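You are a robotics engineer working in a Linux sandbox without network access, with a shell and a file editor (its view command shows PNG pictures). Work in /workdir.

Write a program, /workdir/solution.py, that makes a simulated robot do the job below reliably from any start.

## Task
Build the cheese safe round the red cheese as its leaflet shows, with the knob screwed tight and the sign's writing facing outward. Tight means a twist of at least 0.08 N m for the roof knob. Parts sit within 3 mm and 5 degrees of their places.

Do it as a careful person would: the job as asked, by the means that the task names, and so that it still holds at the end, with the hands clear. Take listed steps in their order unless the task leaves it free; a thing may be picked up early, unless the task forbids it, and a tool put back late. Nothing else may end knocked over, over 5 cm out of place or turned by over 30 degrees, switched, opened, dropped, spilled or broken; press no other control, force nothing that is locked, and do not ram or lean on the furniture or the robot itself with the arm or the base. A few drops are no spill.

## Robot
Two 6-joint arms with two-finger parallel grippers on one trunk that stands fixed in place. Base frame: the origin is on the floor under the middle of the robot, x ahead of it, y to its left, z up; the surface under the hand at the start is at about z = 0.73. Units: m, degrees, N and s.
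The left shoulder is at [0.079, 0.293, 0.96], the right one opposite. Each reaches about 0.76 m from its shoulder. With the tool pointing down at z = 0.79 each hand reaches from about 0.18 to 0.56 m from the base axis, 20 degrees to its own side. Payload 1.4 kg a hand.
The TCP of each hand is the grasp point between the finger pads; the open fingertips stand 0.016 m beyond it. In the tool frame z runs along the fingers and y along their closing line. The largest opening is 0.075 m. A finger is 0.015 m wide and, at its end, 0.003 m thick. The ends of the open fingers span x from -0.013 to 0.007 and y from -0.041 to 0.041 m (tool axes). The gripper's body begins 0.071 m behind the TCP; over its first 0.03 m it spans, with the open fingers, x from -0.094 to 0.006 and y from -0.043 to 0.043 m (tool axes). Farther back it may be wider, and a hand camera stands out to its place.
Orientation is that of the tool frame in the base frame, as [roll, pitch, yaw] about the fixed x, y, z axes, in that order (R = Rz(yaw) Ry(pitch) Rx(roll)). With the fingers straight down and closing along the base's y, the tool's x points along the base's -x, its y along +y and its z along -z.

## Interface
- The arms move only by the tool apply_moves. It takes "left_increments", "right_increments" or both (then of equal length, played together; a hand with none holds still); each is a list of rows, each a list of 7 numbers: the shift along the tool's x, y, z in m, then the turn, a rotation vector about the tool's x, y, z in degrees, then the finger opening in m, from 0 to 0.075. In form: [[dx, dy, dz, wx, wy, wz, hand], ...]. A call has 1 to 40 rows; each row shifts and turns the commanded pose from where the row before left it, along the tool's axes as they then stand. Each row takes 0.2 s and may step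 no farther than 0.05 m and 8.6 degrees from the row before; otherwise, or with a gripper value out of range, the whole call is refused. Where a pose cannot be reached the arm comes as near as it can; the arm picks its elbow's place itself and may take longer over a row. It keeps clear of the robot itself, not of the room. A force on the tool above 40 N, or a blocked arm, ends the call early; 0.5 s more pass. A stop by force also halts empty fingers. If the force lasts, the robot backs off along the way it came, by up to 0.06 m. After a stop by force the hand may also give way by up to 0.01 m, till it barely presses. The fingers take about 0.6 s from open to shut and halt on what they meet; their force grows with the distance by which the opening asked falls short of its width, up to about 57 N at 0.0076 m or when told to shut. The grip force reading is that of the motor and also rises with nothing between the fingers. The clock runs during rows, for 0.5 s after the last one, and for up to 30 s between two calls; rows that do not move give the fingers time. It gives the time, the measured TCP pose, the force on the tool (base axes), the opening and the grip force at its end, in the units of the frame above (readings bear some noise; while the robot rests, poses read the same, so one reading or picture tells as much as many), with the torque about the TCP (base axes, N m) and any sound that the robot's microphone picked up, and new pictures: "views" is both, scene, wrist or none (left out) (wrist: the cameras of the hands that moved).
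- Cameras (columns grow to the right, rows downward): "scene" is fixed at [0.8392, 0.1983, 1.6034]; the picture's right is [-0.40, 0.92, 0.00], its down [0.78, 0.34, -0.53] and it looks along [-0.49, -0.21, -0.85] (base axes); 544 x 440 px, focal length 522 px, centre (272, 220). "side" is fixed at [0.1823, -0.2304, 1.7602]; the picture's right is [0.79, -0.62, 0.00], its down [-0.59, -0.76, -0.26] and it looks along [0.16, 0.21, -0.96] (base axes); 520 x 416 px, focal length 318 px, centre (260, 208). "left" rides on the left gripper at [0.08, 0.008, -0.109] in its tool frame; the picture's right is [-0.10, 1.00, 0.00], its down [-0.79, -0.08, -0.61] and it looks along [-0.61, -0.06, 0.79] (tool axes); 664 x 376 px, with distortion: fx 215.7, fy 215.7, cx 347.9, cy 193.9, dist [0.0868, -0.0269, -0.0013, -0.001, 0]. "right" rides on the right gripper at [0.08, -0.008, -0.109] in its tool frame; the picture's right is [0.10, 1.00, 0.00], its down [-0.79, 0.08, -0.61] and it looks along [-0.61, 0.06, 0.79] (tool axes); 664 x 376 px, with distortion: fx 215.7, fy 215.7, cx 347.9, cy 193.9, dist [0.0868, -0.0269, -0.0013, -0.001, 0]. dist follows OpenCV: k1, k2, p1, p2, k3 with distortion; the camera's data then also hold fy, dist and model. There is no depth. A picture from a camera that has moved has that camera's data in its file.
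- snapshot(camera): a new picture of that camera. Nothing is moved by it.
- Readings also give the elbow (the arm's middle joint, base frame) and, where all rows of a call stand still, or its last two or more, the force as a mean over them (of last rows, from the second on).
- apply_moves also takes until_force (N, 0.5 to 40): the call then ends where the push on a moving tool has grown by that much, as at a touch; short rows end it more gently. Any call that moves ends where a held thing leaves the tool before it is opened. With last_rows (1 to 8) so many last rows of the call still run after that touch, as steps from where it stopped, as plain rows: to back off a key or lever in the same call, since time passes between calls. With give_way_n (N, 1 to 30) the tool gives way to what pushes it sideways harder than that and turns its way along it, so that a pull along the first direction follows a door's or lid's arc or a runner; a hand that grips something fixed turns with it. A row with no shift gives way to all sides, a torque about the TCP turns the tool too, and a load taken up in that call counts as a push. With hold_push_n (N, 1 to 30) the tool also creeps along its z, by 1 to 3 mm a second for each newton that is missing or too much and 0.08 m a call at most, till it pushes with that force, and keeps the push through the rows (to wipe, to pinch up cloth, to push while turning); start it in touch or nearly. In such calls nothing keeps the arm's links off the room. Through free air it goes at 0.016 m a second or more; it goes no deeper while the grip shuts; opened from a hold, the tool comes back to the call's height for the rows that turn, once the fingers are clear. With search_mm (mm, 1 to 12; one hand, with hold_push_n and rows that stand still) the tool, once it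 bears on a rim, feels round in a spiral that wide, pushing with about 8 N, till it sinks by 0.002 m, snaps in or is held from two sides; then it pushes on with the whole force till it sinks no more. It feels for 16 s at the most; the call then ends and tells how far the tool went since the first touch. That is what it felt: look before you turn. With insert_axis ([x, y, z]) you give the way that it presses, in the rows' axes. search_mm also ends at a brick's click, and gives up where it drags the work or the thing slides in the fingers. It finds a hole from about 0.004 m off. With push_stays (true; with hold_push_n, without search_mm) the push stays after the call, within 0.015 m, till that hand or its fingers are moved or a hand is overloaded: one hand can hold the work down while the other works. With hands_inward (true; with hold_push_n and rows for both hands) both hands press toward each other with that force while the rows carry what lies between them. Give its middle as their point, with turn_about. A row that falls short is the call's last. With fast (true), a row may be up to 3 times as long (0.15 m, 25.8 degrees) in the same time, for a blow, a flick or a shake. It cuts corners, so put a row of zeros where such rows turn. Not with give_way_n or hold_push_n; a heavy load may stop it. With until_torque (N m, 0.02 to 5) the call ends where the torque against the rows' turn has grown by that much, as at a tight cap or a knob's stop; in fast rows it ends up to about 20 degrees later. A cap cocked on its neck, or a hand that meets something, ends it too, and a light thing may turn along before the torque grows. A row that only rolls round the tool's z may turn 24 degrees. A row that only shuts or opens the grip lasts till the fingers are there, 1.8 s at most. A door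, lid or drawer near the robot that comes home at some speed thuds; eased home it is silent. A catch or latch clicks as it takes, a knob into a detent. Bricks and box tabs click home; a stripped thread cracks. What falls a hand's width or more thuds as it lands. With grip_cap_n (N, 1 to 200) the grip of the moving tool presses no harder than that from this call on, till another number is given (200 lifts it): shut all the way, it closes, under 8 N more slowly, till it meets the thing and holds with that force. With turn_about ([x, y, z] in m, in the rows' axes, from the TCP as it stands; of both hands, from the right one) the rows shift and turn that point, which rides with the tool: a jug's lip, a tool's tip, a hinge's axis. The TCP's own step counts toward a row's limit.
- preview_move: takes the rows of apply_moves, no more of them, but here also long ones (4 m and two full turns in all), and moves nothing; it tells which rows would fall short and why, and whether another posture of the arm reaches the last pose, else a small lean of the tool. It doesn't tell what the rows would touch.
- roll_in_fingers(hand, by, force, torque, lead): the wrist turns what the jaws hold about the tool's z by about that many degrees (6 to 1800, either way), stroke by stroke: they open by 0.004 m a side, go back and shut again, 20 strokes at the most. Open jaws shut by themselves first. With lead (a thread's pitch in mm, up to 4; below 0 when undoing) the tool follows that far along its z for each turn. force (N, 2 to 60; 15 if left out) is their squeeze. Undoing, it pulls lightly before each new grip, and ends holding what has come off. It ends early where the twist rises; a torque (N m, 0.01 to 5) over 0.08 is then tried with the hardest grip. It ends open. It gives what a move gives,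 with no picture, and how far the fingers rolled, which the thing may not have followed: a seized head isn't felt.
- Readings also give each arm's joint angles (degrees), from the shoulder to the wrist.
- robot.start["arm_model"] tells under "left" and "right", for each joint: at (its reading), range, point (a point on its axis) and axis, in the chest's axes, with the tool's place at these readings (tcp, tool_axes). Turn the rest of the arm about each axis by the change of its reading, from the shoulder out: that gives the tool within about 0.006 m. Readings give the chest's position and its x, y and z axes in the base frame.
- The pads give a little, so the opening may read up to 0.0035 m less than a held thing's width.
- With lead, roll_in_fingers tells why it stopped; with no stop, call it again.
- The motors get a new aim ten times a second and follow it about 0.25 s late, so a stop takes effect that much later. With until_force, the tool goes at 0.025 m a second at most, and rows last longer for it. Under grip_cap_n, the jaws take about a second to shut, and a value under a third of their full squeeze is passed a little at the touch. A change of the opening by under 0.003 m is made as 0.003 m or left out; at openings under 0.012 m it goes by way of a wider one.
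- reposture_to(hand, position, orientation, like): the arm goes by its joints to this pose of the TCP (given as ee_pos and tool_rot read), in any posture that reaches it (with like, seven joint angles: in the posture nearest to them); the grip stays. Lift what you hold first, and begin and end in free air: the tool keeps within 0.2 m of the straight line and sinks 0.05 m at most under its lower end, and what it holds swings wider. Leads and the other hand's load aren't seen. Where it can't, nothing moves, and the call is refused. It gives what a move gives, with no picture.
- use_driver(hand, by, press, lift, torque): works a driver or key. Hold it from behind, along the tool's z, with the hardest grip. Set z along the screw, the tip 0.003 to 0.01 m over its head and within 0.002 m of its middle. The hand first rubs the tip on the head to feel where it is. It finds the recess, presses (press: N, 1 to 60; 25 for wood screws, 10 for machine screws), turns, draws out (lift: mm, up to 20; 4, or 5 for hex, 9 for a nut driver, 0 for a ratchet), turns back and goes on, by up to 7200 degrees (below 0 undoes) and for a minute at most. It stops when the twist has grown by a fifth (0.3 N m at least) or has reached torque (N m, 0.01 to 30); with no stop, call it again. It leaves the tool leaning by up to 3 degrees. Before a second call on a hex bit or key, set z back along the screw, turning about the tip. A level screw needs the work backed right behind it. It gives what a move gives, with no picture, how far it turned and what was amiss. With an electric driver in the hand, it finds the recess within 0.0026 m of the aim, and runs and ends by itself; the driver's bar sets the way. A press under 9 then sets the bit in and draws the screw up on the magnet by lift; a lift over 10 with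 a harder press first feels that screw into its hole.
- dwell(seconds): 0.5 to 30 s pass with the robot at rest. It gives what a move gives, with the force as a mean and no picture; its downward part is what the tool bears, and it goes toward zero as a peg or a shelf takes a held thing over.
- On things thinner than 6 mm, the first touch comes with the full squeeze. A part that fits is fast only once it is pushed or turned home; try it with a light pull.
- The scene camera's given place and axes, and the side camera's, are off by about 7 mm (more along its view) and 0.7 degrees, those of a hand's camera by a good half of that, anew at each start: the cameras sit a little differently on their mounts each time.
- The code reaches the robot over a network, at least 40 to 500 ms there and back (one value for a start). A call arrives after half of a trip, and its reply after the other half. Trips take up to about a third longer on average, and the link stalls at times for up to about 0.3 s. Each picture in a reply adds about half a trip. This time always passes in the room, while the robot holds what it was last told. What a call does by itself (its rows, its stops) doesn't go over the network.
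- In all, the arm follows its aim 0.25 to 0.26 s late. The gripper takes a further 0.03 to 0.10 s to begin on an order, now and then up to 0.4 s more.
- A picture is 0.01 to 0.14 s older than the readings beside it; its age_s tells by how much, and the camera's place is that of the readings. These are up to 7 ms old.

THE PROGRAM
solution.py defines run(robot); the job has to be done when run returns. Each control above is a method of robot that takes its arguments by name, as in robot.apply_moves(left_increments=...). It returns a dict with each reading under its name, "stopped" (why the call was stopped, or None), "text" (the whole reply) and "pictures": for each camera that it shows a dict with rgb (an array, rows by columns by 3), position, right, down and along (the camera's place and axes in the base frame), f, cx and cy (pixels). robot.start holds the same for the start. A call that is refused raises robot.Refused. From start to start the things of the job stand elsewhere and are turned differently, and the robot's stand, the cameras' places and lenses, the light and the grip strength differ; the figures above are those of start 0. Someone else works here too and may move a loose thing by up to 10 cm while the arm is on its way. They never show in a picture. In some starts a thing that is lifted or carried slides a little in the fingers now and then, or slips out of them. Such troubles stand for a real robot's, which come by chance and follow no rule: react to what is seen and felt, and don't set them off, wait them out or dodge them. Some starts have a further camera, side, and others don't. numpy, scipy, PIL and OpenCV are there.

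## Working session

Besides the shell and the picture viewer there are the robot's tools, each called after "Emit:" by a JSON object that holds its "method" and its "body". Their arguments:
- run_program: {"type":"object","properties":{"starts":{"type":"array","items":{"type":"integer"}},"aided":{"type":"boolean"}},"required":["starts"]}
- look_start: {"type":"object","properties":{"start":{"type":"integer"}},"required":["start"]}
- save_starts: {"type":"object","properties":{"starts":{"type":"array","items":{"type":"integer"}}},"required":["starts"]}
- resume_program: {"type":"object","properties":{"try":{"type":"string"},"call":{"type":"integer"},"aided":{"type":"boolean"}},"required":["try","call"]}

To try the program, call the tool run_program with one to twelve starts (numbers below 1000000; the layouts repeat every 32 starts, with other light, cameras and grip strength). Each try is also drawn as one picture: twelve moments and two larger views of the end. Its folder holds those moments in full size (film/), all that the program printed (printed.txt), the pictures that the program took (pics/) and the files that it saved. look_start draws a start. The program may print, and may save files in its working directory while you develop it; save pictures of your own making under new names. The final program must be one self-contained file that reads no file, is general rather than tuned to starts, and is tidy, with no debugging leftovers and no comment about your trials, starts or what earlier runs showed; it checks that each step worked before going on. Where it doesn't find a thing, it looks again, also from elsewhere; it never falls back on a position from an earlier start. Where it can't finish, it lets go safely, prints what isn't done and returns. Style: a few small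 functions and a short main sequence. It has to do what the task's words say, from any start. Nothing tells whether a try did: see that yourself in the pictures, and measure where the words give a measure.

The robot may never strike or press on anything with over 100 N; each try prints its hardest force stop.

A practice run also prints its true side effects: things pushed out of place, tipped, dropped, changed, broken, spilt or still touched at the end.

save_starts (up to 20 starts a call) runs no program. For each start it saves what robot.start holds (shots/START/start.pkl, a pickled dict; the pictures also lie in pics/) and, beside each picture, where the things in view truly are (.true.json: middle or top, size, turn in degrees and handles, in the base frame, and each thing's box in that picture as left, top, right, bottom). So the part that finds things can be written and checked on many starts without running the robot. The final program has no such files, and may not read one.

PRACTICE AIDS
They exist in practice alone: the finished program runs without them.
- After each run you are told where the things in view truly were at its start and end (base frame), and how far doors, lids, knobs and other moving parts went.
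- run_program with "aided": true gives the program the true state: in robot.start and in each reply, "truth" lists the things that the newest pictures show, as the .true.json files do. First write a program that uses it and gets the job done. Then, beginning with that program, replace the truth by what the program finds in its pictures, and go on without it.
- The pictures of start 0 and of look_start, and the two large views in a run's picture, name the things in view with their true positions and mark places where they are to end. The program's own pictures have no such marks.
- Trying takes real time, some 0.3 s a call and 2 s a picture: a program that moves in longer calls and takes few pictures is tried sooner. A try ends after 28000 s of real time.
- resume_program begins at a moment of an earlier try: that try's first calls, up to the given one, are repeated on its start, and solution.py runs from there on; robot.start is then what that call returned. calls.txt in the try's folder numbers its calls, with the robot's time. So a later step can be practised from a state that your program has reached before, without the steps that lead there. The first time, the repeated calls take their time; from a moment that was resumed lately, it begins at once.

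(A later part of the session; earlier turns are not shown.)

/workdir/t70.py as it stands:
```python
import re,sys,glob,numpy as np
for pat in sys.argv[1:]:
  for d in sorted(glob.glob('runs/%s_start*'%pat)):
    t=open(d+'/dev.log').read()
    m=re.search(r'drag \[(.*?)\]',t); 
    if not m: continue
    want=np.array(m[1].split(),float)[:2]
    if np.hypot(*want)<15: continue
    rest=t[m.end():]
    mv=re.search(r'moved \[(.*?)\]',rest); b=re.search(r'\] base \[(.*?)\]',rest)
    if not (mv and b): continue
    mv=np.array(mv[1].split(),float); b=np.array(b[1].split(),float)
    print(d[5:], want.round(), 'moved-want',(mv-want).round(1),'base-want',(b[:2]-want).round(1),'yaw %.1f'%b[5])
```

Emit:
{"method": "run_program", "body": {"starts": [1136,1142,1144,1156,1167,1165,1157,1161,1148,1141,1150,1152], "aided": true}}

```text
start 1136: the program ran to its end; ended at 1336 s after 643 calls; force stops 0; side effects: none; picture: runs/052_start1136/film.png
truly, at the start (base frame, m): corner post middle [0.605, 0.185, 0.802], turned -90.0 degrees; corner post middle [0.605, 0.127, 0.802], turned 0.0 degrees; corner post middle [0.605, 0.069, 0.802], turned -90.0 degrees; corner post middle [0.605, 0.011, 0.802], turned -180.0 degrees; fly screen middle [0.365, 0.13, 0.79], turned -90.0 degrees; fly screen middle [0.411, 0.13, 0.79], turned -90.0 degrees; fly screen middle [0.457, 0.13, 0.79], turned -90.0 degrees; fly screen middle [0.503, 0.13, 0.79], turned -90.0 degrees; cheese dish middle [0.39, -0.275, 0.75], turned -90.0 degrees; waxed cheese truckle middle [0.45, -0.47, 0.751], turned -62.0 degrees; cheese safe roof middle [0.565, -0.34, 0.763], turned -90.0 degrees; slate sign middle [0.36, -0.005, 0.765], turned -90.0 degrees; roof knob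 middle [0.314, -0.038, 0.745], turned -130.0 degrees; green work board middle [0.49, -0.11, 0.745], turned -90.0 degrees; cheese safe base middle [0.525, -0.122, 0.754], turned -90.0 degrees
truly, at the end (base frame, m): corner post middle [0.535, 0.01, 0.808], turned 179.0 degrees; corner post middle [0.407, -0.111, 0.808], turned -1.0 degrees; corner post middle [0.411, 0.013, 0.808], turned -91.0 degrees; corner post middle [0.532, -0.114, 0.808], turned 88.0 degrees; fly screen middle [0.409, -0.048, 0.811], turned -92.0 degrees; fly screen middle [0.474, 0.011, 0.811], turned -2.0 degrees; fly screen middle [0.47, -0.113, 0.811], turned -2.0 degrees; fly screen middle [0.533, -0.052, 0.811], turned -92.0 degrees; cheese dish middle [0.472, -0.051, 0.774], turned -93.0 degrees; waxed cheese truckle middle [0.471, -0.05, 0.789], turned -62.0 degrees; cheese safe roof middle [0.472, -0.051, 0.872], turned -92.0 degrees; slate sign middle [0.382, -0.049, 0.771], turned -92.0 degrees; roof knob middle [0.472, -0.051, 0.886], turned -104.0 degrees; cheese safe base middle [0.46, -0.05, 0.754], turned -91.0 degrees; green work board middle [0.49, -0.11, 0.745], turned -90.0 degrees

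start 1142: the program ran to its end; ended at 1501 s after 671 calls; force stops 0; side effects: none; picture: runs/052_start1142/film.png
truly, at the start (base frame, m): corner post middle [0.555, 0.235, 0.802], turned -90.0 degrees; corner post middle [0.555, 0.177, 0.802], turned 0.0 degrees; corner post middle [0.555, 0.119, 0.802], turned -90.0 degrees; corner post middle [0.555, 0.061, 0.802], turned -180.0 degrees; fly screen middle [0.315, 0.18, 0.79], turned -90.0 degrees; fly screen middle [0.361, 0.18, 0.79], turned -90.0 degrees; fly screen middle [0.407, 0.18, 0.79], turned -90.0 degrees; fly screen middle [0.453, 0.18, 0.79], turned -90.0 degrees; cheese dish middle [0.326, -0.245, 0.75], turned 87.0 degrees; waxed cheese truckle middle [0.382, -0.422, 0.751], turned -32.0 degrees; cheese safe roof middle [0.515, -0.29, 0.763], turned -90.0 degrees; slate sign middle [0.31, 0.045, 0.765], turned -90.0 degrees; roof knob middle [0.279, -0.019, 0.755], turned 20.0 degrees; cheese safe base middle [0.475, -0.072, 0.754], turned -90.0 degrees; green work board middle [0.44, -0.06, 0.745], turned -90.0 degrees
truly, at the end (base frame, m): corner post middle [0.513, 0.028, 0.808], turned 179.0 degrees; corner post middle [0.386, -0.092, 0.808], turned -1.0 degrees; corner post middle [0.389, 0.031, 0.808], turned -92.0 degrees; corner post middle [0.51, -0.096, 0.808], turned 89.0 degrees; fly screen middle [0.388, -0.03, 0.811], turned -92.0 degrees; fly screen middle [0.452, 0.03, 0.811], turned -2.0 degrees; fly screen middle [0.447, -0.094, 0.811], turned -2.0 degrees; fly screen middle [0.511, -0.035, 0.811], turned -92.0 degrees; cheese dish middle [0.451, -0.033, 0.774], turned 89.0 degrees; waxed cheese truckle middle [0.451, -0.034, 0.789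], turned -33.0 degrees; cheese safe roof middle [0.45, -0.032, 0.871], turned -92.0 degrees; slate sign middle [0.361, -0.03, 0.771], turned -91.0 degrees; roof knob middle [0.45, -0.032, 0.886], turned 20.0 degrees; cheese safe base middle [0.439, -0.032, 0.754], turned -91.0 degrees; green work board middle [0.44, -0.06, 0.745], turned -90.0 degrees

start 1144: the program ran to its end; ended at 1270 s after 656 calls; force stops 0; side effects: none; picture: runs/052_start1144/film.png
truly, at the start (base frame, m): corner post middle [0.505, 0.185, 0.802], turned -90.0 degrees; corner post middle [0.505, 0.127, 0.802], turned 0.0 degrees; corner post middle [0.505, 0.069, 0.802], turned -90.0 degrees; corner post middle [0.505, 0.011, 0.802], turned -180.0 degrees; fly screen middle [0.265, 0.13, 0.79], turned -90.0 degrees; fly screen middle [0.311, 0.13, 0.79], turned -90.0 degrees; fly screen middle [0.357, 0.13, 0.79], turned -90.0 degrees; fly screen middle [0.403, 0.13, 0.79], turned -90.0 degrees; cheese dish middle [0.29, -0.275, 0.75], turned -90.0 degrees; waxed cheese truckle middle [0.317, -0.48, 0.751], turned -168.0 degrees; cheese safe roof middle [0.465, -0.34, 0.763], turned -90.0 degrees; slate sign middle [0.26, -0.005, 0.765], turned -90.0 degrees; roof knob middle [0.228, -0.117, 0.755], turned 102.0 degrees; cheese safe base middle [0.425, -0.122, 0.754], turned -90.0 degrees; green work board middle [0.39, -0.11, 0.745], turned -90.0 degrees; red napkin middle [0.615, 0.398, 0.747], its own corners [[0.594, 0.502, 0.731], [0.522, 0.385, 0.735], [0.606, 0.254, 0.756], [0.717, 0.454, 0.731]], 35% lying open
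truly, at the end (base frame, m): corner post middle [0.498, -0.061, 0.808], turned 180.0 degrees; corner post middle [0.373, -0.184, 0.808], turned 0.0 degrees; corner post middle [0.374, -0.06, 0.808], turned -90.0 degrees; corner post middle [0.497, -0.185, 0.808], turned 90.0 degrees; fly screen middle [0.373, -0.121, 0.811], turned -91.0 degrees; fly screen middle [0.436, -0.06, 0.811], turned -1.0 degrees; fly screen middle [0.434, -0.184, 0.811], turned 179.0 degrees; fly screen middle [0.497, -0.123, 0.811], turned -91.0 degrees; cheese dish middle [0.435, -0.121, 0.774], turned -94.0 degrees; waxed cheese truckle middle [0.435, -0.123, 0.789], turned -167.0 degrees; cheese safe roof middle [0.435, -0.122, 0.871], turned -91.0 degrees; slate sign middle [0.346, -0.122, 0.771], turned -91.0 degrees; roof knob middle [0.435, -0.122, 0.886], turned -16.0 degrees; cheese safe base middle [0.425, -0.122, 0.754], turned -90.0 degrees; green work board middle [0.39, -0.11, 0.745], turned -90.0 degrees

start 1156: the program ran to its end; ended at 1339 s after 672 calls; force stops 0; side effects: none; picture: runs/052_start1156/film.png
truly, at the start (base frame, m): corner post middle [0.605, 0.285, 0.802], turned -90.0 degrees; corner post middle [0.605, 0.227, 0.802], turned 0.0 degrees; corner post middle [0.605, 0.169, 0.802], turned -90.0 degrees; corner post middle [0.605, 0.111, 0.802], turned -180.0 degrees; fly screen middle [0.365, 0.23, 0.79], turned -90.0 degrees; fly screen middle [0.411, 0.23, 0.79], turned -90.0 degrees; fly screen middle [0.457, 0.23, 0.79], turned -90.0 degrees; fly screen middle [0.503, 0.23, 0.79], turned -90.0 degrees; cheese dish middle [0.39, -0.175, 0.75], turned -90.0 degrees; waxed cheese truckle middle [0.406, -0.366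, 0.755], turned 163.0 degrees; cheese safe roof middle [0.565, -0.24, 0.763], turned -90.0 degrees; slate sign middle [0.36, 0.095, 0.765], turned -90.0 degrees; roof knob middle [0.366, 0.027, 0.755], turned 142.0 degrees; cheese safe base middle [0.525, -0.022, 0.754], turned -90.0 degrees; green work board middle [0.49, -0.01, 0.745], turned -90.0 degrees
truly, at the end (base frame, m): corner post middle [0.537, 0.108, 0.808], turned 179.0 degrees; corner post middle [0.41, -0.013, 0.808], turned -2.0 degrees; corner post middle [0.413, 0.111, 0.808], turned -91.0 degrees; corner post middle [0.534, -0.016, 0.808], turned 89.0 degrees; fly screen middle [0.411, 0.05, 0.811], turned -92.0 degrees; fly screen middle [0.475, 0.109, 0.811], turned -2.0 degrees; fly screen middle [0.472, -0.014, 0.811], turned -2.0 degrees; fly screen middle [0.535, 0.045, 0.811], turned -92.0 degrees; cheese dish middle [0.474, 0.047, 0.774], turned -60.0 degrees; waxed cheese truckle middle [0.474, 0.046, 0.789], turned 163.0 degrees; cheese safe roof middle [0.473, 0.048, 0.871], turned -92.0 degrees; slate sign middle [0.384, 0.049, 0.771], turned -91.0 degrees; roof knob middle [0.473, 0.048, 0.886], turned -157.0 degrees; cheese safe base middle [0.463, 0.048, 0.754], turned -91.0 degrees; green work board middle [0.49, -0.01, 0.745], turned -90.0 degrees

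start 1167: the program ran to its end; ended at 1597 s after 673 calls; force stops 0; side effects: none; picture: runs/052_start1167/film.png
truly, at the start (base frame, m): corner post middle [0.605, 0.235, 0.802], turned -90.0 degrees; corner post middle [0.605, 0.177, 0.802], turned 0.0 degrees; corner post middle [0.605, 0.119, 0.802], turned -90.0 degrees; corner post middle [0.605, 0.061, 0.802], turned -180.0 degrees; fly screen middle [0.365, 0.18, 0.79], turned -90.0 degrees; fly screen middle [0.411, 0.18, 0.79], turned -90.0 degrees; fly screen middle [0.457, 0.18, 0.79], turned -90.0 degrees; fly screen middle [0.503, 0.18, 0.79], turned -90.0 degrees; cheese dish middle [0.39, -0.225, 0.75], turned -90.0 degrees; waxed cheese truckle middle [0.354, -0.36, 0.761], turned -64.0 degrees; cheese safe roof middle [0.565, -0.29, 0.763], turned -90.0 degrees; slate sign middle [0.36, 0.045, 0.765], turned -90.0 degrees; roof knob middle [0.337, -0.016, 0.755], turned -33.0 degrees; cheese safe base middle [0.524, -0.072, 0.754], turned -90.0 degrees; green work board middle [0.49, -0.06, 0.745], turned -90.0 degrees
truly, at the end (base frame, m): corner post middle [0.54, 0.056, 0.808], turned 179.0 degrees; corner post middle [0.413, -0.065, 0.808], turned -1.0 degrees; corner post middle [0.416, 0.059, 0.808], turned -91.0 degrees; corner post middle [0.537, -0.068, 0.808], turned 89.0 degrees; fly screen middle [0.414, -0.002, 0.811], turned -92.0 degrees; fly screen middle [0.479, 0.058, 0.811], turned -2.0 degrees; fly screen middle [0.474, -0.066, 0.811], turned -2.0 degrees; fly screen middle [0.538, -0.006, 0.811], turned -92.0 degrees; cheese dish middle [0.478, -0.006, 0.774], turned -91.0 degrees; waxed cheese truckle middle [0.477, -0.006, 0.789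], turned -62.0 degrees; cheese safe roof middle [0.477, -0.004, 0.871], turned -92.0 degrees; slate sign middle [0.388, -0.003, 0.771], turned -91.0 degrees; roof knob middle [0.477, -0.004, 0.886], turned -8.0 degrees; cheese safe base middle [0.466, -0.004, 0.754], turned -91.0 degrees; green work board middle [0.49, -0.06, 0.745], turned -90.0 degrees

start 1165: the program ran to its end; ended at 1458 s after 702 calls; force stops 0; side effects: none; picture: runs/052_start1165/film.png
truly, at the start (base frame, m): corner post middle [0.555, 0.235, 0.802], turned -90.0 degrees; corner post middle [0.555, 0.177, 0.802], turned 0.0 degrees; corner post middle [0.555, 0.119, 0.802], turned -90.0 degrees; corner post middle [0.555, 0.061, 0.802], turned -180.0 degrees; fly screen middle [0.315, 0.18, 0.79], turned -90.0 degrees; fly screen middle [0.361, 0.18, 0.79], turned -90.0 degrees; fly screen middle [0.407, 0.18, 0.79], turned -90.0 degrees; fly screen middle [0.453, 0.18, 0.79], turned -90.0 degrees; cheese dish middle [0.34, -0.225, 0.75], turned -90.0 degrees; waxed cheese truckle middle [0.284, -0.405, 0.757], turned 2.0 degrees; cheese safe roof middle [0.515, -0.29, 0.763], turned -90.0 degrees; slate sign middle [0.31, 0.045, 0.765], turned -90.0 degrees; roof knob middle [0.263, 0.067, 0.745], turned -80.0 degrees; cheese safe base middle [0.474, -0.072, 0.754], turned -90.0 degrees; green work board middle [0.44, -0.06, 0.745], turned -90.0 degrees
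truly, at the end (base frame, m): corner post middle [0.513, 0.027, 0.808], turned -179.0 degrees; corner post middle [0.389, -0.096, 0.808], turned 0.0 degrees; corner post middle [0.389, 0.028, 0.808], turned -90.0 degrees; corner post middle [0.513, -0.097, 0.808], turned 91.0 degrees; fly screen middle [0.389, -0.034, 0.811], turned -91.0 degrees; fly screen middle [0.451, 0.028, 0.811], turned -1.0 degrees; fly screen middle [0.45, -0.097, 0.811], turned -1.0 degrees; fly screen middle [0.513, -0.035, 0.811], turned -91.0 degrees; cheese dish middle [0.451, -0.036, 0.774], turned -87.0 degrees; waxed cheese truckle middle [0.45, -0.035, 0.789], turned -147.0 degrees; cheese safe roof middle [0.451, -0.035, 0.871], turned -91.0 degrees; slate sign middle [0.362, -0.036, 0.771], turned -89.0 degrees; roof knob middle [0.451, -0.035, 0.886], turned -51.0 degrees; green work board middle [0.44, -0.06, 0.745], turned -90.0 degrees; cheese safe base middle [0.44, -0.035, 0.754], turned -90.0 degrees
Trouble: the cheese is not seated.

start 1157: the program ran to its end; ended at 1278 s after 630 calls; force stops 0; side effects: none; picture: runs/052_start1157/film.png
truly, at the start (base frame, m): corner post middle [0.605, 0.335, 0.802], turned -90.0 degrees; corner post middle [0.605, 0.277, 0.802], turned 0.0 degrees; corner post middle [0.605, 0.219, 0.802], turned -90.0 degrees; corner post middle [0.605, 0.161, 0.802], turned -180.0 degrees; fly screen middle [0.365, 0.28, 0.79], turned -90.0 degrees; fly screen middle [0.411, 0.28, 0.79], turned -90.0 degrees; fly screen middle [0.457, 0.28, 0.79], turned -90.0 degrees; fly screen middle [0.503, 0.28, 0.79], turned -90.0 degrees; cheese dish middle [0.401, -0.114, 0.75], turned 77.0 degrees; waxed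 cheese truckle middle [0.365, -0.32, 0.751], turned -85.0 degrees; cheese safe roof middle [0.565, -0.19, 0.763], turned -90.0 degrees; slate sign middle [0.36, 0.145, 0.765], turned -90.0 degrees; roof knob middle [0.358, -0.018, 0.755], turned -23.0 degrees; green work board middle [0.49, 0.04, 0.745], turned -90.0 degrees; cheese safe base middle [0.524, 0.028, 0.754], turned -90.0 degrees
truly, at the end (base frame, m): corner post middle [0.535, 0.161, 0.808], turned 179.0 degrees; corner post middle [0.408, 0.041, 0.808], turned -1.0 degrees; corner post middle [0.411, 0.165, 0.808], turned -91.0 degrees; corner post middle [0.532, 0.037, 0.808], turned 89.0 degrees; fly screen middle [0.409, 0.103, 0.811], turned -92.0 degrees; fly screen middle [0.474, 0.163, 0.811], turned -2.0 degrees; fly screen middle [0.469, 0.039, 0.811], turned -2.0 degrees; fly screen middle [0.533, 0.099, 0.811], turned -92.0 degrees; cheese dish middle [0.472, 0.1, 0.774], turned 69.0 degrees; waxed cheese truckle middle [0.472, 0.1, 0.789], turned -87.0 degrees; cheese safe roof middle [0.471, 0.101, 0.871], turned -92.0 degrees; slate sign middle [0.383, 0.103, 0.771], turned -91.0 degrees; roof knob middle [0.471, 0.101, 0.886], turned 5.0 degrees; cheese safe base middle [0.461, 0.101, 0.754], turned -91.0 degrees; green work board middle [0.49, 0.04, 0.745], turned -90.0 degrees; cheese safe leaflet middle [0.773, -0.014, 0.863], turned -90.0 degrees

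start 1161: the program ran to its end; ended at 1406 s after 651 calls; force stops 0; side effects: none; picture: runs/052_start1161/film.png
truly, at the start (base frame, m): corner post middle [0.605, 0.235, 0.802], turned -90.0 degrees; corner post middle [0.605, 0.177, 0.802], turned 0.0 degrees; corner post middle [0.605, 0.119, 0.802], turned -90.0 degrees; corner post middle [0.605, 0.061, 0.802], turned 180.0 degrees; fly screen middle [0.365, 0.18, 0.79], turned -90.0 degrees; fly screen middle [0.411, 0.18, 0.79], turned -90.0 degrees; fly screen middle [0.457, 0.18, 0.79], turned -90.0 degrees; fly screen middle [0.503, 0.18, 0.79], turned -90.0 degrees; cheese dish middle [0.377, -0.168, 0.75], turned 98.0 degrees; waxed cheese truckle middle [0.387, -0.411, 0.756], turned -25.0 degrees; cheese safe roof middle [0.565, -0.29, 0.763], turned -90.0 degrees; slate sign middle [0.36, 0.045, 0.765], turned -90.0 degrees; roof knob middle [0.419, 0.093, 0.755], turned -90.0 degrees; green work board middle [0.49, -0.06, 0.745], turned -90.0 degrees; cheese safe base middle [0.524, -0.072, 0.754], turned -90.0 degrees
truly, at the end (base frame, m): corner post middle [0.539, 0.056, 0.808], turned 179.0 degrees; corner post middle [0.411, -0.064, 0.808], turned -2.0 degrees; corner post middle [0.415, 0.06, 0.808], turned -92.0 degrees; corner post middle [0.535, -0.068, 0.808], turned 89.0 degrees; fly screen middle [0.413, -0.001, 0.811], turned -93.0 degrees; fly screen middle [0.478, 0.058, 0.811], turned -3.0 degrees; fly screen middle [0.473, -0.066, 0.811], turned -2.0 degrees; fly screen middle [0.537, -0.006, 0.811], turned -92.0 degrees; cheese dish middle [0.476, -0.004, 0.774], turned 98.0 degrees; waxed cheese truckle middle [0.475, -0.004, 0.789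], turned 7.0 degrees; cheese safe roof middle [0.475, -0.004, 0.871], turned -93.0 degrees; slate sign middle [0.387, -0.002, 0.771], turned -91.0 degrees; roof knob middle [0.475, -0.004, 0.886], turned -64.0 degrees; cheese safe base middle [0.465, -0.003, 0.754], turned -92.0 degrees; green work board middle [0.49, -0.06, 0.745], turned -90.0 degrees

start 1148: the program ran to its end; ended at 1321 s after 654 calls; force stops 0; side effects: none; picture: runs/052_start1148/film.png
truly, at the start (base frame, m): corner post middle [0.505, 0.185, 0.802], turned -90.0 degrees; corner post middle [0.505, 0.127, 0.802], turned 0.0 degrees; corner post middle [0.505, 0.069, 0.802], turned -90.0 degrees; corner post middle [0.505, 0.011, 0.802], turned -180.0 degrees; fly screen middle [0.265, 0.13, 0.79], turned -90.0 degrees; fly screen middle [0.311, 0.13, 0.79], turned -90.0 degrees; fly screen middle [0.357, 0.13, 0.79], turned -90.0 degrees; fly screen middle [0.403, 0.13, 0.79], turned -90.0 degrees; cheese dish middle [0.29, -0.275, 0.75], turned -90.0 degrees; waxed cheese truckle middle [0.306, -0.469, 0.751], turned -1.0 degrees; cheese safe roof middle [0.465, -0.34, 0.763], turned -90.0 degrees; slate sign middle [0.26, -0.005, 0.765], turned -90.0 degrees; roof knob middle [0.246, -0.192, 0.755], turned 78.0 degrees; cheese safe base middle [0.425, -0.122, 0.754], turned -90.0 degrees; green work board middle [0.39, -0.11, 0.745], turned -90.0 degrees; red napkin middle [0.615, 0.398, 0.747], its own corners [[0.594, 0.502, 0.731], [0.522, 0.385, 0.735], [0.606, 0.254, 0.756], [0.717, 0.454, 0.731]], 35% lying open
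truly, at the end (base frame, m): corner post middle [0.498, -0.061, 0.808], turned -180.0 degrees; corner post middle [0.373, -0.184, 0.808], turned 0.0 degrees; corner post middle [0.374, -0.06, 0.808], turned -90.0 degrees; corner post middle [0.497, -0.185, 0.808], turned 90.0 degrees; fly screen middle [0.373, -0.121, 0.811], turned -91.0 degrees; fly screen middle [0.436, -0.06, 0.811], turned -1.0 degrees; fly screen middle [0.434, -0.184, 0.811], turned 179.0 degrees; fly screen middle [0.497, -0.123, 0.811], turned -91.0 degrees; cheese dish middle [0.435, -0.122, 0.774], turned -93.0 degrees; waxed cheese truckle middle [0.435, -0.122, 0.789], turned 0.0 degrees; cheese safe roof middle [0.435, -0.122, 0.871], turned -91.0 degrees; slate sign middle [0.346, -0.122, 0.771], turned -90.0 degrees; roof knob middle [0.435, -0.122, 0.886], turned 77.0 degrees; cheese safe base middle [0.425, -0.122, 0.754], turned -90.0 degrees; green work board middle [0.39, -0.11, 0.745], turned -90.0 degrees

start 1141: the program ran to its end; ended at 1668 s after 773 calls; force stops 0; side effects: none; picture: runs/052_start1141/film.png
truly, at the start (base frame, m): corner post middle [0.555, 0.335, 0.802], turned -90.0 degrees; corner post middle [0.555, 0.277, 0.802], turned 0.0 degrees; corner post middle [0.555, 0.219, 0.802], turned -90.0 degrees; corner post middle [0.555, 0.161, 0.802], turned -180.0 degrees; fly screen middle [0.315, 0.28, 0.79], turned -90.0 degrees; fly screen middle [0.361, 0.28, 0.79], turned -90.0 degrees; fly screen middle [0.407, 0.28, 0.79], turned -90.0 degrees; fly screen middle [0.453, 0.28, 0.79], turned -90.0 degrees; cheese dish middle [0.34, -0.125, 0.75], turned -90.0 degrees; waxed cheese truckle middle [0.351, -0.331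, 0.751], turned -100.0 degrees; cheese safe roof middle [0.515, -0.19, 0.763], turned -90.0 degrees; slate sign middle [0.31, 0.145, 0.765], turned -90.0 degrees; roof knob middle [0.318, -0.024, 0.755], turned -90.0 degrees; cheese safe base middle [0.475, 0.028, 0.754], turned -90.0 degrees; green work board middle [0.44, 0.04, 0.745], turned -90.0 degrees
truly, at the end (base frame, m): corner post middle [0.518, 0.124, 0.808], turned 179.0 degrees; corner post middle [0.39, 0.004, 0.808], turned -2.0 degrees; corner post middle [0.394, 0.128, 0.808], turned -92.0 degrees; corner post middle [0.514, 0.0, 0.808], turned 89.0 degrees; fly screen middle [0.392, 0.066, 0.811], turned -92.0 degrees; fly screen middle [0.456, 0.126, 0.811], turned -2.0 degrees; fly screen middle [0.452, 0.002, 0.811], turned -2.0 degrees; fly screen middle [0.516, 0.062, 0.811], turned -92.0 degrees; cheese dish middle [0.455, 0.063, 0.774], turned -94.0 degrees; waxed cheese truckle middle [0.456, 0.064, 0.789], turned -103.0 degrees; cheese safe roof middle [0.454, 0.064, 0.871], turned -92.0 degrees; slate sign middle [0.365, 0.066, 0.771], turned -91.0 degrees; roof knob middle [0.454, 0.064, 0.886], turned -60.0 degrees; green work board middle [0.44, 0.04, 0.745], turned -90.0 degrees; cheese safe base middle [0.443, 0.064, 0.754], turned -91.0 degrees
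Trouble: the cheese is not seated.

start 1150: the program ran to its end; ended at 1375 s after 663 calls; force stops 0; side effects: none; picture: runs/052_start1150/film.png
truly, at the start (base frame, m): corner post middle [0.605, 0.285, 0.802], turned -90.0 degrees; corner post middle [0.605, 0.227, 0.802], turned 0.0 degrees; corner post middle [0.605, 0.169, 0.802], turned -90.0 degrees; corner post middle [0.605, 0.111, 0.802], turned -180.0 degrees; fly screen middle [0.365, 0.23, 0.79], turned -90.0 degrees; fly screen middle [0.411, 0.23, 0.79], turned -90.0 degrees; fly screen middle [0.457, 0.23, 0.79], turned -90.0 degrees; fly screen middle [0.503, 0.23, 0.79], turned -90.0 degrees; cheese dish middle [0.39, -0.175, 0.75], turned -90.0 degrees; waxed cheese truckle middle [0.361, -0.373, 0.751], turned 127.0 degrees; cheese safe roof middle [0.565, -0.24, 0.763], turned -90.0 degrees; slate sign middle [0.36, 0.095, 0.765], turned -90.0 degrees; roof knob middle [0.36, 0.028, 0.755], turned -111.0 degrees; cheese safe base middle [0.525, -0.022, 0.754], turned -90.0 degrees; green work board middle [0.49, -0.01, 0.745], turned -90.0 degrees
truly, at the end (base frame, m): corner post middle [0.538, 0.108, 0.808], turned 179.0 degrees; corner post middle [0.411, -0.013, 0.808], turned -2.0 degrees; corner post middle [0.414, 0.111, 0.808], turned -91.0 degrees; corner post middle [0.535, -0.016, 0.808], turned 89.0 degrees; fly screen middle [0.412, 0.049, 0.811], turned -92.0 degrees; fly screen middle [0.477, 0.11, 0.811], turned -2.0 degrees; fly screen middle [0.473, -0.015, 0.811], turned -2.0 degrees; fly screen middle [0.537, 0.045, 0.811], turned -92.0 degrees; cheese dish middle [0.475, 0.046, 0.774], turned -92.0 degrees; waxed cheese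 truckle middle [0.475, 0.047, 0.789], turned 130.0 degrees; cheese safe roof middle [0.474, 0.048, 0.871], turned -92.0 degrees; slate sign middle [0.386, 0.049, 0.771], turned -91.0 degrees; roof knob middle [0.474, 0.048, 0.886], turned -86.0 degrees; cheese safe base middle [0.464, 0.048, 0.754], turned -91.0 degrees; green work board middle [0.49, -0.01, 0.745], turned -90.0 degrees

start 1152: the program ran to its end; ended at 1417 s after 656 calls; force stops 0; side effects: none; picture: runs/052_start1152/film.png
truly, at the start (base frame, m): corner post middle [0.555, 0.285, 0.802], turned -90.0 degrees; corner post middle [0.555, 0.227, 0.802], turned 0.0 degrees; corner post middle [0.555, 0.169, 0.802], turned -90.0 degrees; corner post middle [0.555, 0.111, 0.802], turned -180.0 degrees; fly screen middle [0.315, 0.23, 0.79], turned -90.0 degrees; fly screen middle [0.361, 0.23, 0.79], turned -90.0 degrees; fly screen middle [0.407, 0.23, 0.79], turned -90.0 degrees; fly screen middle [0.453, 0.23, 0.79], turned -90.0 degrees; cheese dish middle [0.34, -0.175, 0.75], turned -90.0 degrees; waxed cheese truckle middle [0.341, -0.38, 0.751], turned -114.0 degrees; cheese safe roof middle [0.515, -0.24, 0.763], turned -90.0 degrees; slate sign middle [0.31, 0.095, 0.765], turned -90.0 degrees; roof knob middle [0.285, -0.022, 0.755], turned 103.0 degrees; cheese safe base middle [0.475, -0.022, 0.754], turned -90.0 degrees; green work board middle [0.44, -0.01, 0.745], turned -90.0 degrees
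truly, at the end (base frame, m): corner post middle [0.515, 0.076, 0.808], turned 179.0 degrees; corner post middle [0.389, -0.046, 0.808], turned -1.0 degrees; corner post middle [0.391, 0.078, 0.808], turned -91.0 degrees; corner post middle [0.513, -0.048, 0.808], turned 90.0 degrees; fly screen middle [0.39, 0.017, 0.811], turned -91.0 degrees; fly screen middle [0.454, 0.077, 0.811], turned -2.0 degrees; fly screen middle [0.451, -0.047, 0.811], turned -2.0 degrees; fly screen middle [0.514, 0.013, 0.811], turned -92.0 degrees; cheese dish middle [0.452, 0.013, 0.774], turned -86.0 degrees; waxed cheese truckle middle [0.452, 0.014, 0.789], turned -54.0 degrees; cheese safe roof middle [0.452, 0.015, 0.871], turned -92.0 degrees; slate sign middle [0.363, 0.015, 0.771], turned -90.0 degrees; roof knob middle [0.452, 0.015, 0.886], turned 73.0 degrees; green work board middle [0.44, -0.01, 0.745], turned -90.0 degrees; cheese safe base middle [0.442, 0.015, 0.754], turned -91.0 degrees; cheese safe leaflet middle [0.725, 0.049, 0.863], turned -91.0 degrees
```

```bash
cd /workdir && ./sm.sh 052_start1136 | cut -c1-260; for d in runs/052_start*; do echo "$d $(grep -hE 'hooked|dish at|settled (dish|cheese)' $d/dev.log | sed 's/^\[[0-9]*\] //; s/  */ /g; s/yaw.*//' | tr '\n' ';')"; done; python3 t70.py 052
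```

```text
looking round@0
dish@12 -2 s0.9(-0.3 1.3 -0.6) tb[0.5 -0.3 0.6]t0
making room@44
drawing the base near@44
cheese@59 T-6.5 2 0 s0.7(-1.0 0.8 -0.0) tb[-0.3 0.2 0.5]t0
post 1@93 R0.1 -1 s0.9(-0.0 0.2 0.6) tb[-0.9 1.1 0.1]t0
post 2@129 R0.3 -1 s0.7(0.1 -0.2 -0.0) tb[-0.5 0.8 0.8]t0
post 3@162 R0.5 14 -1 s0.8(-0.4 0.1 -0.2) tb[-1. 0.3 1. ]t0
post 4@199 F60:3.2 R0.6 -0 s0.8(-0.0 0.3 0.2) tb[-0.3 -0.3 0.5]t0
screen 1@232 R-0.4 96 -2 s0.9(0.2 -0.1 0.0) tb[0.1 0.5 -0.1]t0
screen 2@272 R-0.6 -3 s0.8(0.6 -0.0 0.2) tb[0.6 -0.2 -0.2]t0
screen 3@307 R-0.1 -2 s0.8(0.0 -0.0 0.1) tb[1. -0.4 -0.1]t0
screen 4@342 R0.7 -1 s0.8(-0.1 -0.0 -0.6) tb[0.5 0.6 0.6]t0
roof@378 -0 s0.8(0.3 0.5 0.3) tb[-0.3 0. -0.8]t0
knob@407 0 s0.9(0.3 0.5 0.6) tb[-1.1 0.2 -0.7]t0
screwing@438 k18.0 0 10 11 5 8 10 6 6 10 11 6 6 7 6 8 -2 k16.4 11 8 10 6 7 7 10 8 11 5 11 7 7 11 6 6 k14.7 8 7 7 1 -2 8 9 5 12 9 5 8 6 7 11 6 k12.9 9 9 8 7 7 26 k12.5 31
sign@604 R0.0 -1 s0.5(-0.5 -0.2 0.5) tb[0.6 -0.2 -0.6]t0
writing outward@640
clear@641
end real 1980 s cpu 171@643
runs/052_start1136 settled dish 0.9239896528649822 [-0.35 1.37 -0.66 -0.53 -0.58 -0.32] true-believed [ 0.5 -0.3 0.6] ;hooked 1 [-1.1 0.81 2.18];dish at [ 1.16 -0.62] true-believed [0.1 0.3 0.6] ;settled cheese 0.7387269275885796 [-1.05 0.85 -0.04 -0.14 0.14 0.01] true-believed [-0.3 0.2 0.5] ;
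runs/052_start1141 settled dish 0.8572098457001126 [ 0.91 0.34 -0.8 0.13 -1.03 -0.03] true-believed [ 0.2 -0.3 0.8] ;hooked 1 [-0.15 1.24 3.42];hooked 2 [-0.74 0.44 3.45];hooked 3 [-1.81 4.4 2.37];dish at [ 1.75 -0.35] true-believed [-0.3 -0.2 0.8] ;settled cheese 0.7286783672672338 [ 0.49 -1.47 0.08 0.09 0.26 0.12] true-believed [-0.2 -0.3 0.4] ;settled cheese 0.738524059314603 [ 0.95 -0. 0.16 0.36 0.25 0.11] true-believed [-0.8 0.3 0.3] ;
runs/052_start1142 settled dish 0.9540935647014593 [ 1.81 0.15 -0.72 0.5 -0.85 0.15] true-believed [ 0.2 -0.1 0.7] ;hooked 1 [-1.59 1.04 1.98];dish at [ 2.03 -0.47] true-believed [-0.4 0.4 0.7] ;settled cheese 0.7506868256692926 [ 0.57 -1.49 -0.05 -0.51 0.33 -0.09] true-believed [-0.2 1. 0.5] ;
runs/052_start1144 settled dish 0.9568653176823491 [ 0.34 0.61 -0.83 0.55 -0.1 -0.31] true-believed [-0.3 0.5 0.8] ;settled cheese 0.7969112453104761 [-0.4 -1.31 0.24 0.09 0.27 -0. ] true-believed [0.1 0.1 0.3] ;
runs/052_start1148 settled dish 0.9576435588025013 [-0.22 0.45 -0.71 0.32 0.24 -0.03] true-believed [0.1 0.6 0.7] ;settled cheese 0.791206828920334 [-0.41 -0.96 0.08 -0.3 0.09 -0.04] true-believed [0.5 0.8 0.4] ;
runs/052_start1150 settled dish 0.9558922903549066 [-0.03 -0.14 -0.69 0.84 -0.26 -0.04] true-believed [0. 0.3 0.7] ;hooked 1 [-0.25 0.96 3.14];hooked 2 [-0.43 1.49 2.8 ];dish at [ 0.82 -1.04] true-believed [-0.2 -0. 0.7] ;settled cheese 0.7517420879444991 [ 0.49 -0.11 0.25 -0.34 -0.12 -0.02] true-believed [-0.2 0.1 0.2] ;
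runs/052_start1152 settled dish 0.9117468701103875 [-0.78 -0.55 -0.57 0.78 0.47 0.02] true-believed [-0.2 0.7 0.5] ;hooked 1 [-0.57 1.17 2.69];hooked 2 [-1.06 1.32 2.44];dish at [-0.04 -1.06] true-believed [-0.1 0.4 0.5] ;settled cheese 0.7588317749861726 [-0.17 0.03 0.24 -0.17 0.3 0.12] true-believed [ 0.3 -0.4 0.3] ;
runs/052_start1156 settled dish 0.9563215414419028 [ 0.57 1.03 -0.86 0.6 -0.19 -0.26] true-believed [-0.6 0.1 0.8] ;hooked 1 [-1.14 0.97 3.12];hooked 2 [-1.18 1.63 2.36];dish at [1.19 0. ] true-believed [-0.3 0.2 0.8] ;settled cheese 0.7796192434141044 [-0.01 -1.02 0.04 0.02 -0.03 -0.02] true-believed [ 0.3 -0.5 0.5] ;
runs/052_start1157 settled dish 0.9401740849814848 [-0.39 -1.13 -0.67 -0.44 -0.3 0.02] true-believed [-0.6 -0. 0.6] ;hooked 1 [-1.59 0.58 1.95];dish at [ 0.39 -1.2 ] true-believed [0. 0.6 0.6] ;settled cheese 0.7684048512088537 [ 0.97 -0.17 0.27 -0.15 -0.28 -0.01] true-believed [-0.6 0.2 0.2] ;
runs/052_start1161 settled dish 0.9215261942460592 [ 0.41 0.79 -0.73 0.89 0.37 0.05] true-believed [-0.3 0.4 0.7] ;hooked 1 [-2.18 -0.21 4.03];hooked 2 [-2.19 0.23 4.27];hooked 3 [-2.29 2.95 3.18];dish at [ 1. -0.13] true-believed [-0.4 0.4 0.7] ;settled cheese 0.8597764089331 [-1.11 -0.14 0.16 -0.06 -0.19 -0.02] true-believed [-0.6 -0.1 0.3] ;
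runs/052_start1165 settled dish 0.9204063009658077 [-0.51 0.24 -0.69 1.18 0.55 -0.17] true-believed [-0.5 -0. 0.7] ;hooked 1 [0.09 0.8 3.09];hooked 2 [-0.99 1.1 2.57];dish at [-0.01 -0.36] true-believed [ 0. -0.6 0.7] ;settled cheese 0.7135841538092899 [-2.08 0.62 -0.16 -0.28 0.37 0.02] true-believed [1.2 0.2 0.7] ;settled cheese 0.6230612442675839 [-0.78 0.78 -0.17 0.28 0.25 0.05] true-believed [-0.1 -0.9 0.7] ;
runs/052_start1167 settled dish 0.939259853906532 [ 1.51 -0.78 -0.16 -1.47 -0.71 0.01] true-believed [ 0.6 -0.4 0.1] ;hooked 1 [-1.44 -0.24 3.67];hooked 2 [-1.64 0.37 3.49];hooked 3 [-2.93 1.87 3.13];dish at [ 1.37 -1.03] true-believed [-0.4 -0.5 0.1] ;settled cheese 0.8088299682114438 [ 0.37 -1.24 0.22 -0.44 0.1 0.03] true-believed [-0.4 1. 0.3] ;
052_start1136 [-58.  69.] moved-want [-3.9  3.3] base-want [-6.5  2. ] yaw -1.3
052_start1141 [-29.  35.] moved-want [0.9 3.1] base-want [-2.5  1. ] yaw -1.5
052_start1142 [-29.  35.] moved-want [-5.   4.7] base-want [-6.7  4.6] yaw -1.2
052_start1150 [-58.  69.] moved-want [0.5 1.6] base-want [-3. -0.] yaw -1.5
052_start1152 [-29.  35.] moved-want [-0.5  4.1] base-want [-4.2  2.2] yaw -0.6
052_start1156 [-58.  69.] moved-want [0.9 3.7] base-want [-4.3 -0.3] yaw -1.2
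052_start1157 [-58.  69.] moved-want [-2.5  4.8] base-want [-5.7  3.2] yaw -1.2
052_start1161 [-57.  69.] moved-want [1.5 1.3] base-want [-2.4 -1. ] yaw -1.6
052_start1165 [-29.  35.] moved-want [-0.9  5.7] base-want [-5.4  2.6] yaw 0.1
052_start1167 [-57.  69.] moved-want [1.3 0.6] base-want [-1.4 -1.8] yaw -0.9
```

```bash
cd /workdir && cp -r src src_v14 && ./build.sh final && python3 unused.py; awk 'length>120{print FILENAME": "FNR": "length}' solution.py; grep -nE "log\(|truth|open\(|pickle|start [0-9]|OPT" solution.py; cat src/c_vision.py
```

```text
1499 solution.py
undefined set()
unused {None, '__init__', '_'}
unused attrs set()
[(28, 'find_board'), (28, 'best_grip'), (26, '__init__'), (24, '__init__'), (23, 'play'), (22, 'try_round'), (22, 'screw_knob'), (22, 'cast'), (21, 'pick'), (21, '__init__'), (20, 'stroke'), (20, 'patches')]
264:    red, green, blue = np.moveaxis(np.log(rgb + 12), -1, 0)

# ---------------------------------------------------------------- pictures

def tint(rgb):
    """Redness, yellowness and brightness, as logarithms."""
    red, green, blue = np.moveaxis(np.log(rgb + 12), -1, 0)
    return np.stack([red - green, green - blue, (red + green + blue) / 3], -1)


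class View:
    """A hand camera's picture, with the camera's pose in the board frame."""

    def __init__(self, picture, camera):
        self.rgb, self.camera = np.asarray(picture['rgb'], np.float32), camera
        self.f, self.lens = picture['f'], picture['dist']
        self.centre = np.array([picture['cx'], picture['cy']]) - .4

    def project(self, points):
        x, y = np.moveaxis(points[..., :2] / np.maximum(points[..., 2:], .1), -1, 0)
        k1, k2, p1, p2 = self.lens[:4]
        r = np.minimum(x * x + y * y, 3)
        gain = 1 + k1 * r + k2 * r * r + 2 * p1 * y + 2 * p2 * x
        return np.stack([x * gain + p2 * r, y * gain + p1 * r], -1) * self.f + self.centre

    def pixels(self, points):
        return self.project(apply(inv(self.camera), points))

    def rays(self, pixels):
        ways = np.concatenate([(pixels - self.centre) / self.f, np.ones_like(pixels[..., :1])], -1)
        for _ in range(8):
            ways[..., :2] += (pixels - self.project(ways)) / self.f * .9
        return unit(ways) @ self.camera[:3, :3].T

    def shows(self, pixels):
        size = np.array(self.rgb.shape[1::-1])
        return ((pixels > 3) & (pixels < size - 4)).all(-1) & (norm(pixels - self.centre, axis=-1) < 1.6 * self.f)


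def sample(image, pixels):
    return cv2.remap(image, pixels.astype(np.float32), None, cv2.INTER_LINEAR, borderMode=cv2.BORDER_REPLICATE)


def edge_points(view, solids, T, spacing):
    """Points and directions, in the board frame, along the outlines and creases that face the camera."""
    eye = apply(inv(T), view.camera[:3, 3])
    ends = []
    for solid in solids:
        a, b, f, g = solid.edges.T
        front = solid.normals @ eye > solid.offsets
        seen = (front[f] != front[g]) | (front[f] & solid.creased & ((solid.normals[f] * solid.normals[g]).sum(1) < .6))
        ends.append(np.hstack([solid.corners[a[seen]], solid.corners[b[seen]]]))
    a, b = np.hsplit(np.vstack(ends), 2)
    lengths = np.minimum(norm(b - a, axis=1) / norm((a + b) / 2 - eye, axis=1) * view.f / spacing, 60)
    marks = np.arange(.5, lengths.sum())
    i = np.searchsorted(np.cumsum(lengths), marks)
    share = (np.cumsum(lengths)[i] - marks) / lengths[i]
    return apply(T, a[i] + share[:, None] * (b - a)[i]), unit(b - a)[i] @ T[:3, :3].T


class Edges:
    """The clearly visible edge points of the tracked shapes, and the picture's edges across each of them."""

    def __init__(self, view, tracked, others, spacing):
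        points, ways = map(np.vstack, zip(*[edge_points(view, *shape, spacing) for shape in tracked]))
        keep = view.shows(view.pixels(points))
        points, ways = points[keep], ways[keep]
        pixels, eye = view.pixels(points), view.camera[:3, 3]
        along, far = view.pixels(points + ways * .1) - pixels, norm(points - eye, axis=1)
        across = unit(along) @ [[0, 1], [-1, 0]]
        probes = pixels + np.array([-2.2, -.4, .4, 2.2])[:, None, None] * across
        depth, which, normal, colour = [a.reshape(4, len(points), *a.shape[1:])
                                        for a in cast(tracked + others, eye, view.rays(probes.reshape(-1, 2)))]
        steps = norm(np.diff(tint(colour), axis=0), axis=-1)
        same = (abs(np.diff(normal, axis=0)).sum(-1) < .6) & (abs(np.diff(colour, axis=0)).sum(-1) < 25)
        same |= steps < .2 * steps[1]
        grazing = 1 / np.clip(3 * abs((normal[1:3] * unit(points - eye)).sum(-1)), .4, 1)
        own = (abs(depth[1:3] - far) < 4 * grazing) & (which[1:3] < len(tracked))
        bare = (depth.min(0) > .93 * far) & (depth[1:3] > far - 3 * grazing).all(0)
        keep = same[0] & ~same[1] & same[2] & own.any(0) & bare & (norm(along, axis=1) > .025 * view.f / far)
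        self.view, self.points, self.pixels, self.across = view, points[keep], pixels[keep], across[keep]
        self.contrast = (tint(colour[3]) - tint(colour[0]))[keep]
        self.slack = ([.1, .14, .35] + .35 * abs(self.contrast) + .08 * abs(self.contrast[:, :1])) \
            * np.where((which >= 0).all(0)[keep, None], 1, [3, 3, 2.5])

    def shifts(self, move):
        return ((self.view.pixels(apply(move, self.points)) - self.pixels) * self.across).sum(1)

    def scan(self, reach):
        """Where brightness or colour steps lie within reach (pixels), and how like the expected step each one is."""
        offsets = np.arange(-reach - 3, reach + 3.1, .5)
        line = self.pixels[:, None] + offsets[:, None] * self.across[:, None]
        along = (self.across @ [[0, 1], [-1, 0]])[:, None]
        rgb = gaussian_filter1d(sum(sample(self.view.rgb, line + k * along) for k in (-1, 0, 1)) / 3, 1.2, axis=1)
        contrast = tint(rgb[:, 9:-1]) - tint(rgb[:, 1:-9])
        like = np.exp(-.5 * (((contrast - self.contrast[:, None]) / self.slack[:, None]) ** 2).sum(-1))
        steep = norm(rgb[:, 5:-3] - rgb[:, 3:-5], axis=-1)
        before, here, after = steep[:, :-2], steep[:, 1:-1], steep[:, 2:]
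        peak = np.clip(.25 * (before - after) / np.minimum(before - 2 * here + after, -1e-6), -.5, .5)
        score = (here >= before) * (here > after) * like * here ** 2 / (here ** 2 + 36) * self.view.shows(line[:, 5:-5])
        return offsets[5:-5] + .12 * np.sign(contrast[..., 2]) + peak, score


def nearest_edges(found, score, expected, width):
    """For each point, how far the likeliest edge lies from where it is expected, and its weight."""
    weights = score * np.exp(-.5 * ((found - expected[:, None]) / width) ** 2)
    best = np.arange(len(weights)), weights.argmax(1)
    return found[best] - expected, weights[best]


def likeliest_step(J, score, reach):
    """The step, in standard deviations, at which most points meet a likely edge."""
    def merit(steps, stage):
        width = max(reach / 5 * .7 ** stage, .8)
        soft = np.minimum(gaussian_filter1d(score, 2 * width, axis=1, mode='constant') * 5 * width, 1)
        columns = np.clip(np.rint((steps @ J.T + reach + .5) * 2).astype(int), 0, soft.shape[1] - 1)
        return soft[np.arange(len(J)), columns].mean(1) - .003 * (steps ** 2).sum(1)
    return best_of(merit, J.shape[1], 5, 1200)


def best_of(score, size, stages, count):
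    """Maximises score(steps, stage) by drawing ever closer round the best steps."""
    draw = np.random.default_rng(0)
    best, middle, shape = np.zeros(size), np.zeros(size), np.eye(size)
    for stage in range(stages):
        steps = np.vstack([best, middle + draw.standard_normal((count, size)) @ shape.T])
        top = steps[np.argsort(-score(steps, stage))[:40]]
        best, middle = top[0], (top[0] + top.mean(0)) / 2
        shape = np.linalg.cholesky(np.atleast_2d(np.cov(top.T)) * 1.4 + 1e-6 * np.eye(size))
    return best


class Fit:
    """Moves the tracked shapes, by a twist in the given frame, till their edges lie on those in the pictures.

    doubt is the twist's covariance, or its six standard deviations. Gives the twist, the move in the
    board frame, the information that the pictures hold on the twist, the count of edge points, their mean
    match (0 to 1) and its sum, the support.
    """

    def __init__(self, views, tracked, others, frame, doubt, spacing=4):
        root = np.diag(doubt) if np.ndim(doubt) == 1 else np.linalg.cholesky(doubt)
        back = inv(frame)
        x, self.match, self.count, self.information = np.zeros(6), 0, 0, np.zeros((6, 6))

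        def move(x):
            return frame @ twist(root @ x) @ back
        for stage, widths in enumerate(((3, 2.5, 2), (2, 1.5, 1.2, 1), (1, 1, 1))):
            shapes, undo = [(solids, move(x) @ T) for solids, T in tracked], inv(move(x))
            edges = [e for e in (Edges(view, shapes, others, spacing) for view in views) if len(e.points) >= 10]
            if not edges:
                self.match = 0
                break
            J = slope(lambda y: np.concatenate([e.shifts(move(y) @ undo) for e in edges]), x, [1e-3] * 6)
            reach = int(np.clip(2.5 * np.percentile(norm(J, axis=1), 80), 4, (30, 6, 4)[stage]))
            found, score = map(np.vstack, zip(*[e.scan(reach) for e in edges]))
            step = likeliest_step(J, score, reach) if stage == 0 and reach > 4 else np.zeros(6)
            for width in widths:
                miss, weights = nearest_edges(found, score, J @ step, width)
                self.match, self.count = np.minimum(weights / .4, 1).mean(), len(weights)
                weights = 2 * weights / (1 + (2 * miss / width) ** 2)
                H = J.T @ (weights[:, None] * J)
                step = step + np.linalg.solve(H + np.eye(6), J.T @ (weights * miss) - x - step)
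            x = x + step
            self.information = inv(root).T @ H @ inv(root)
        self.twist, self.move, self.support = root @ x, move(x), self.match * self.count
```

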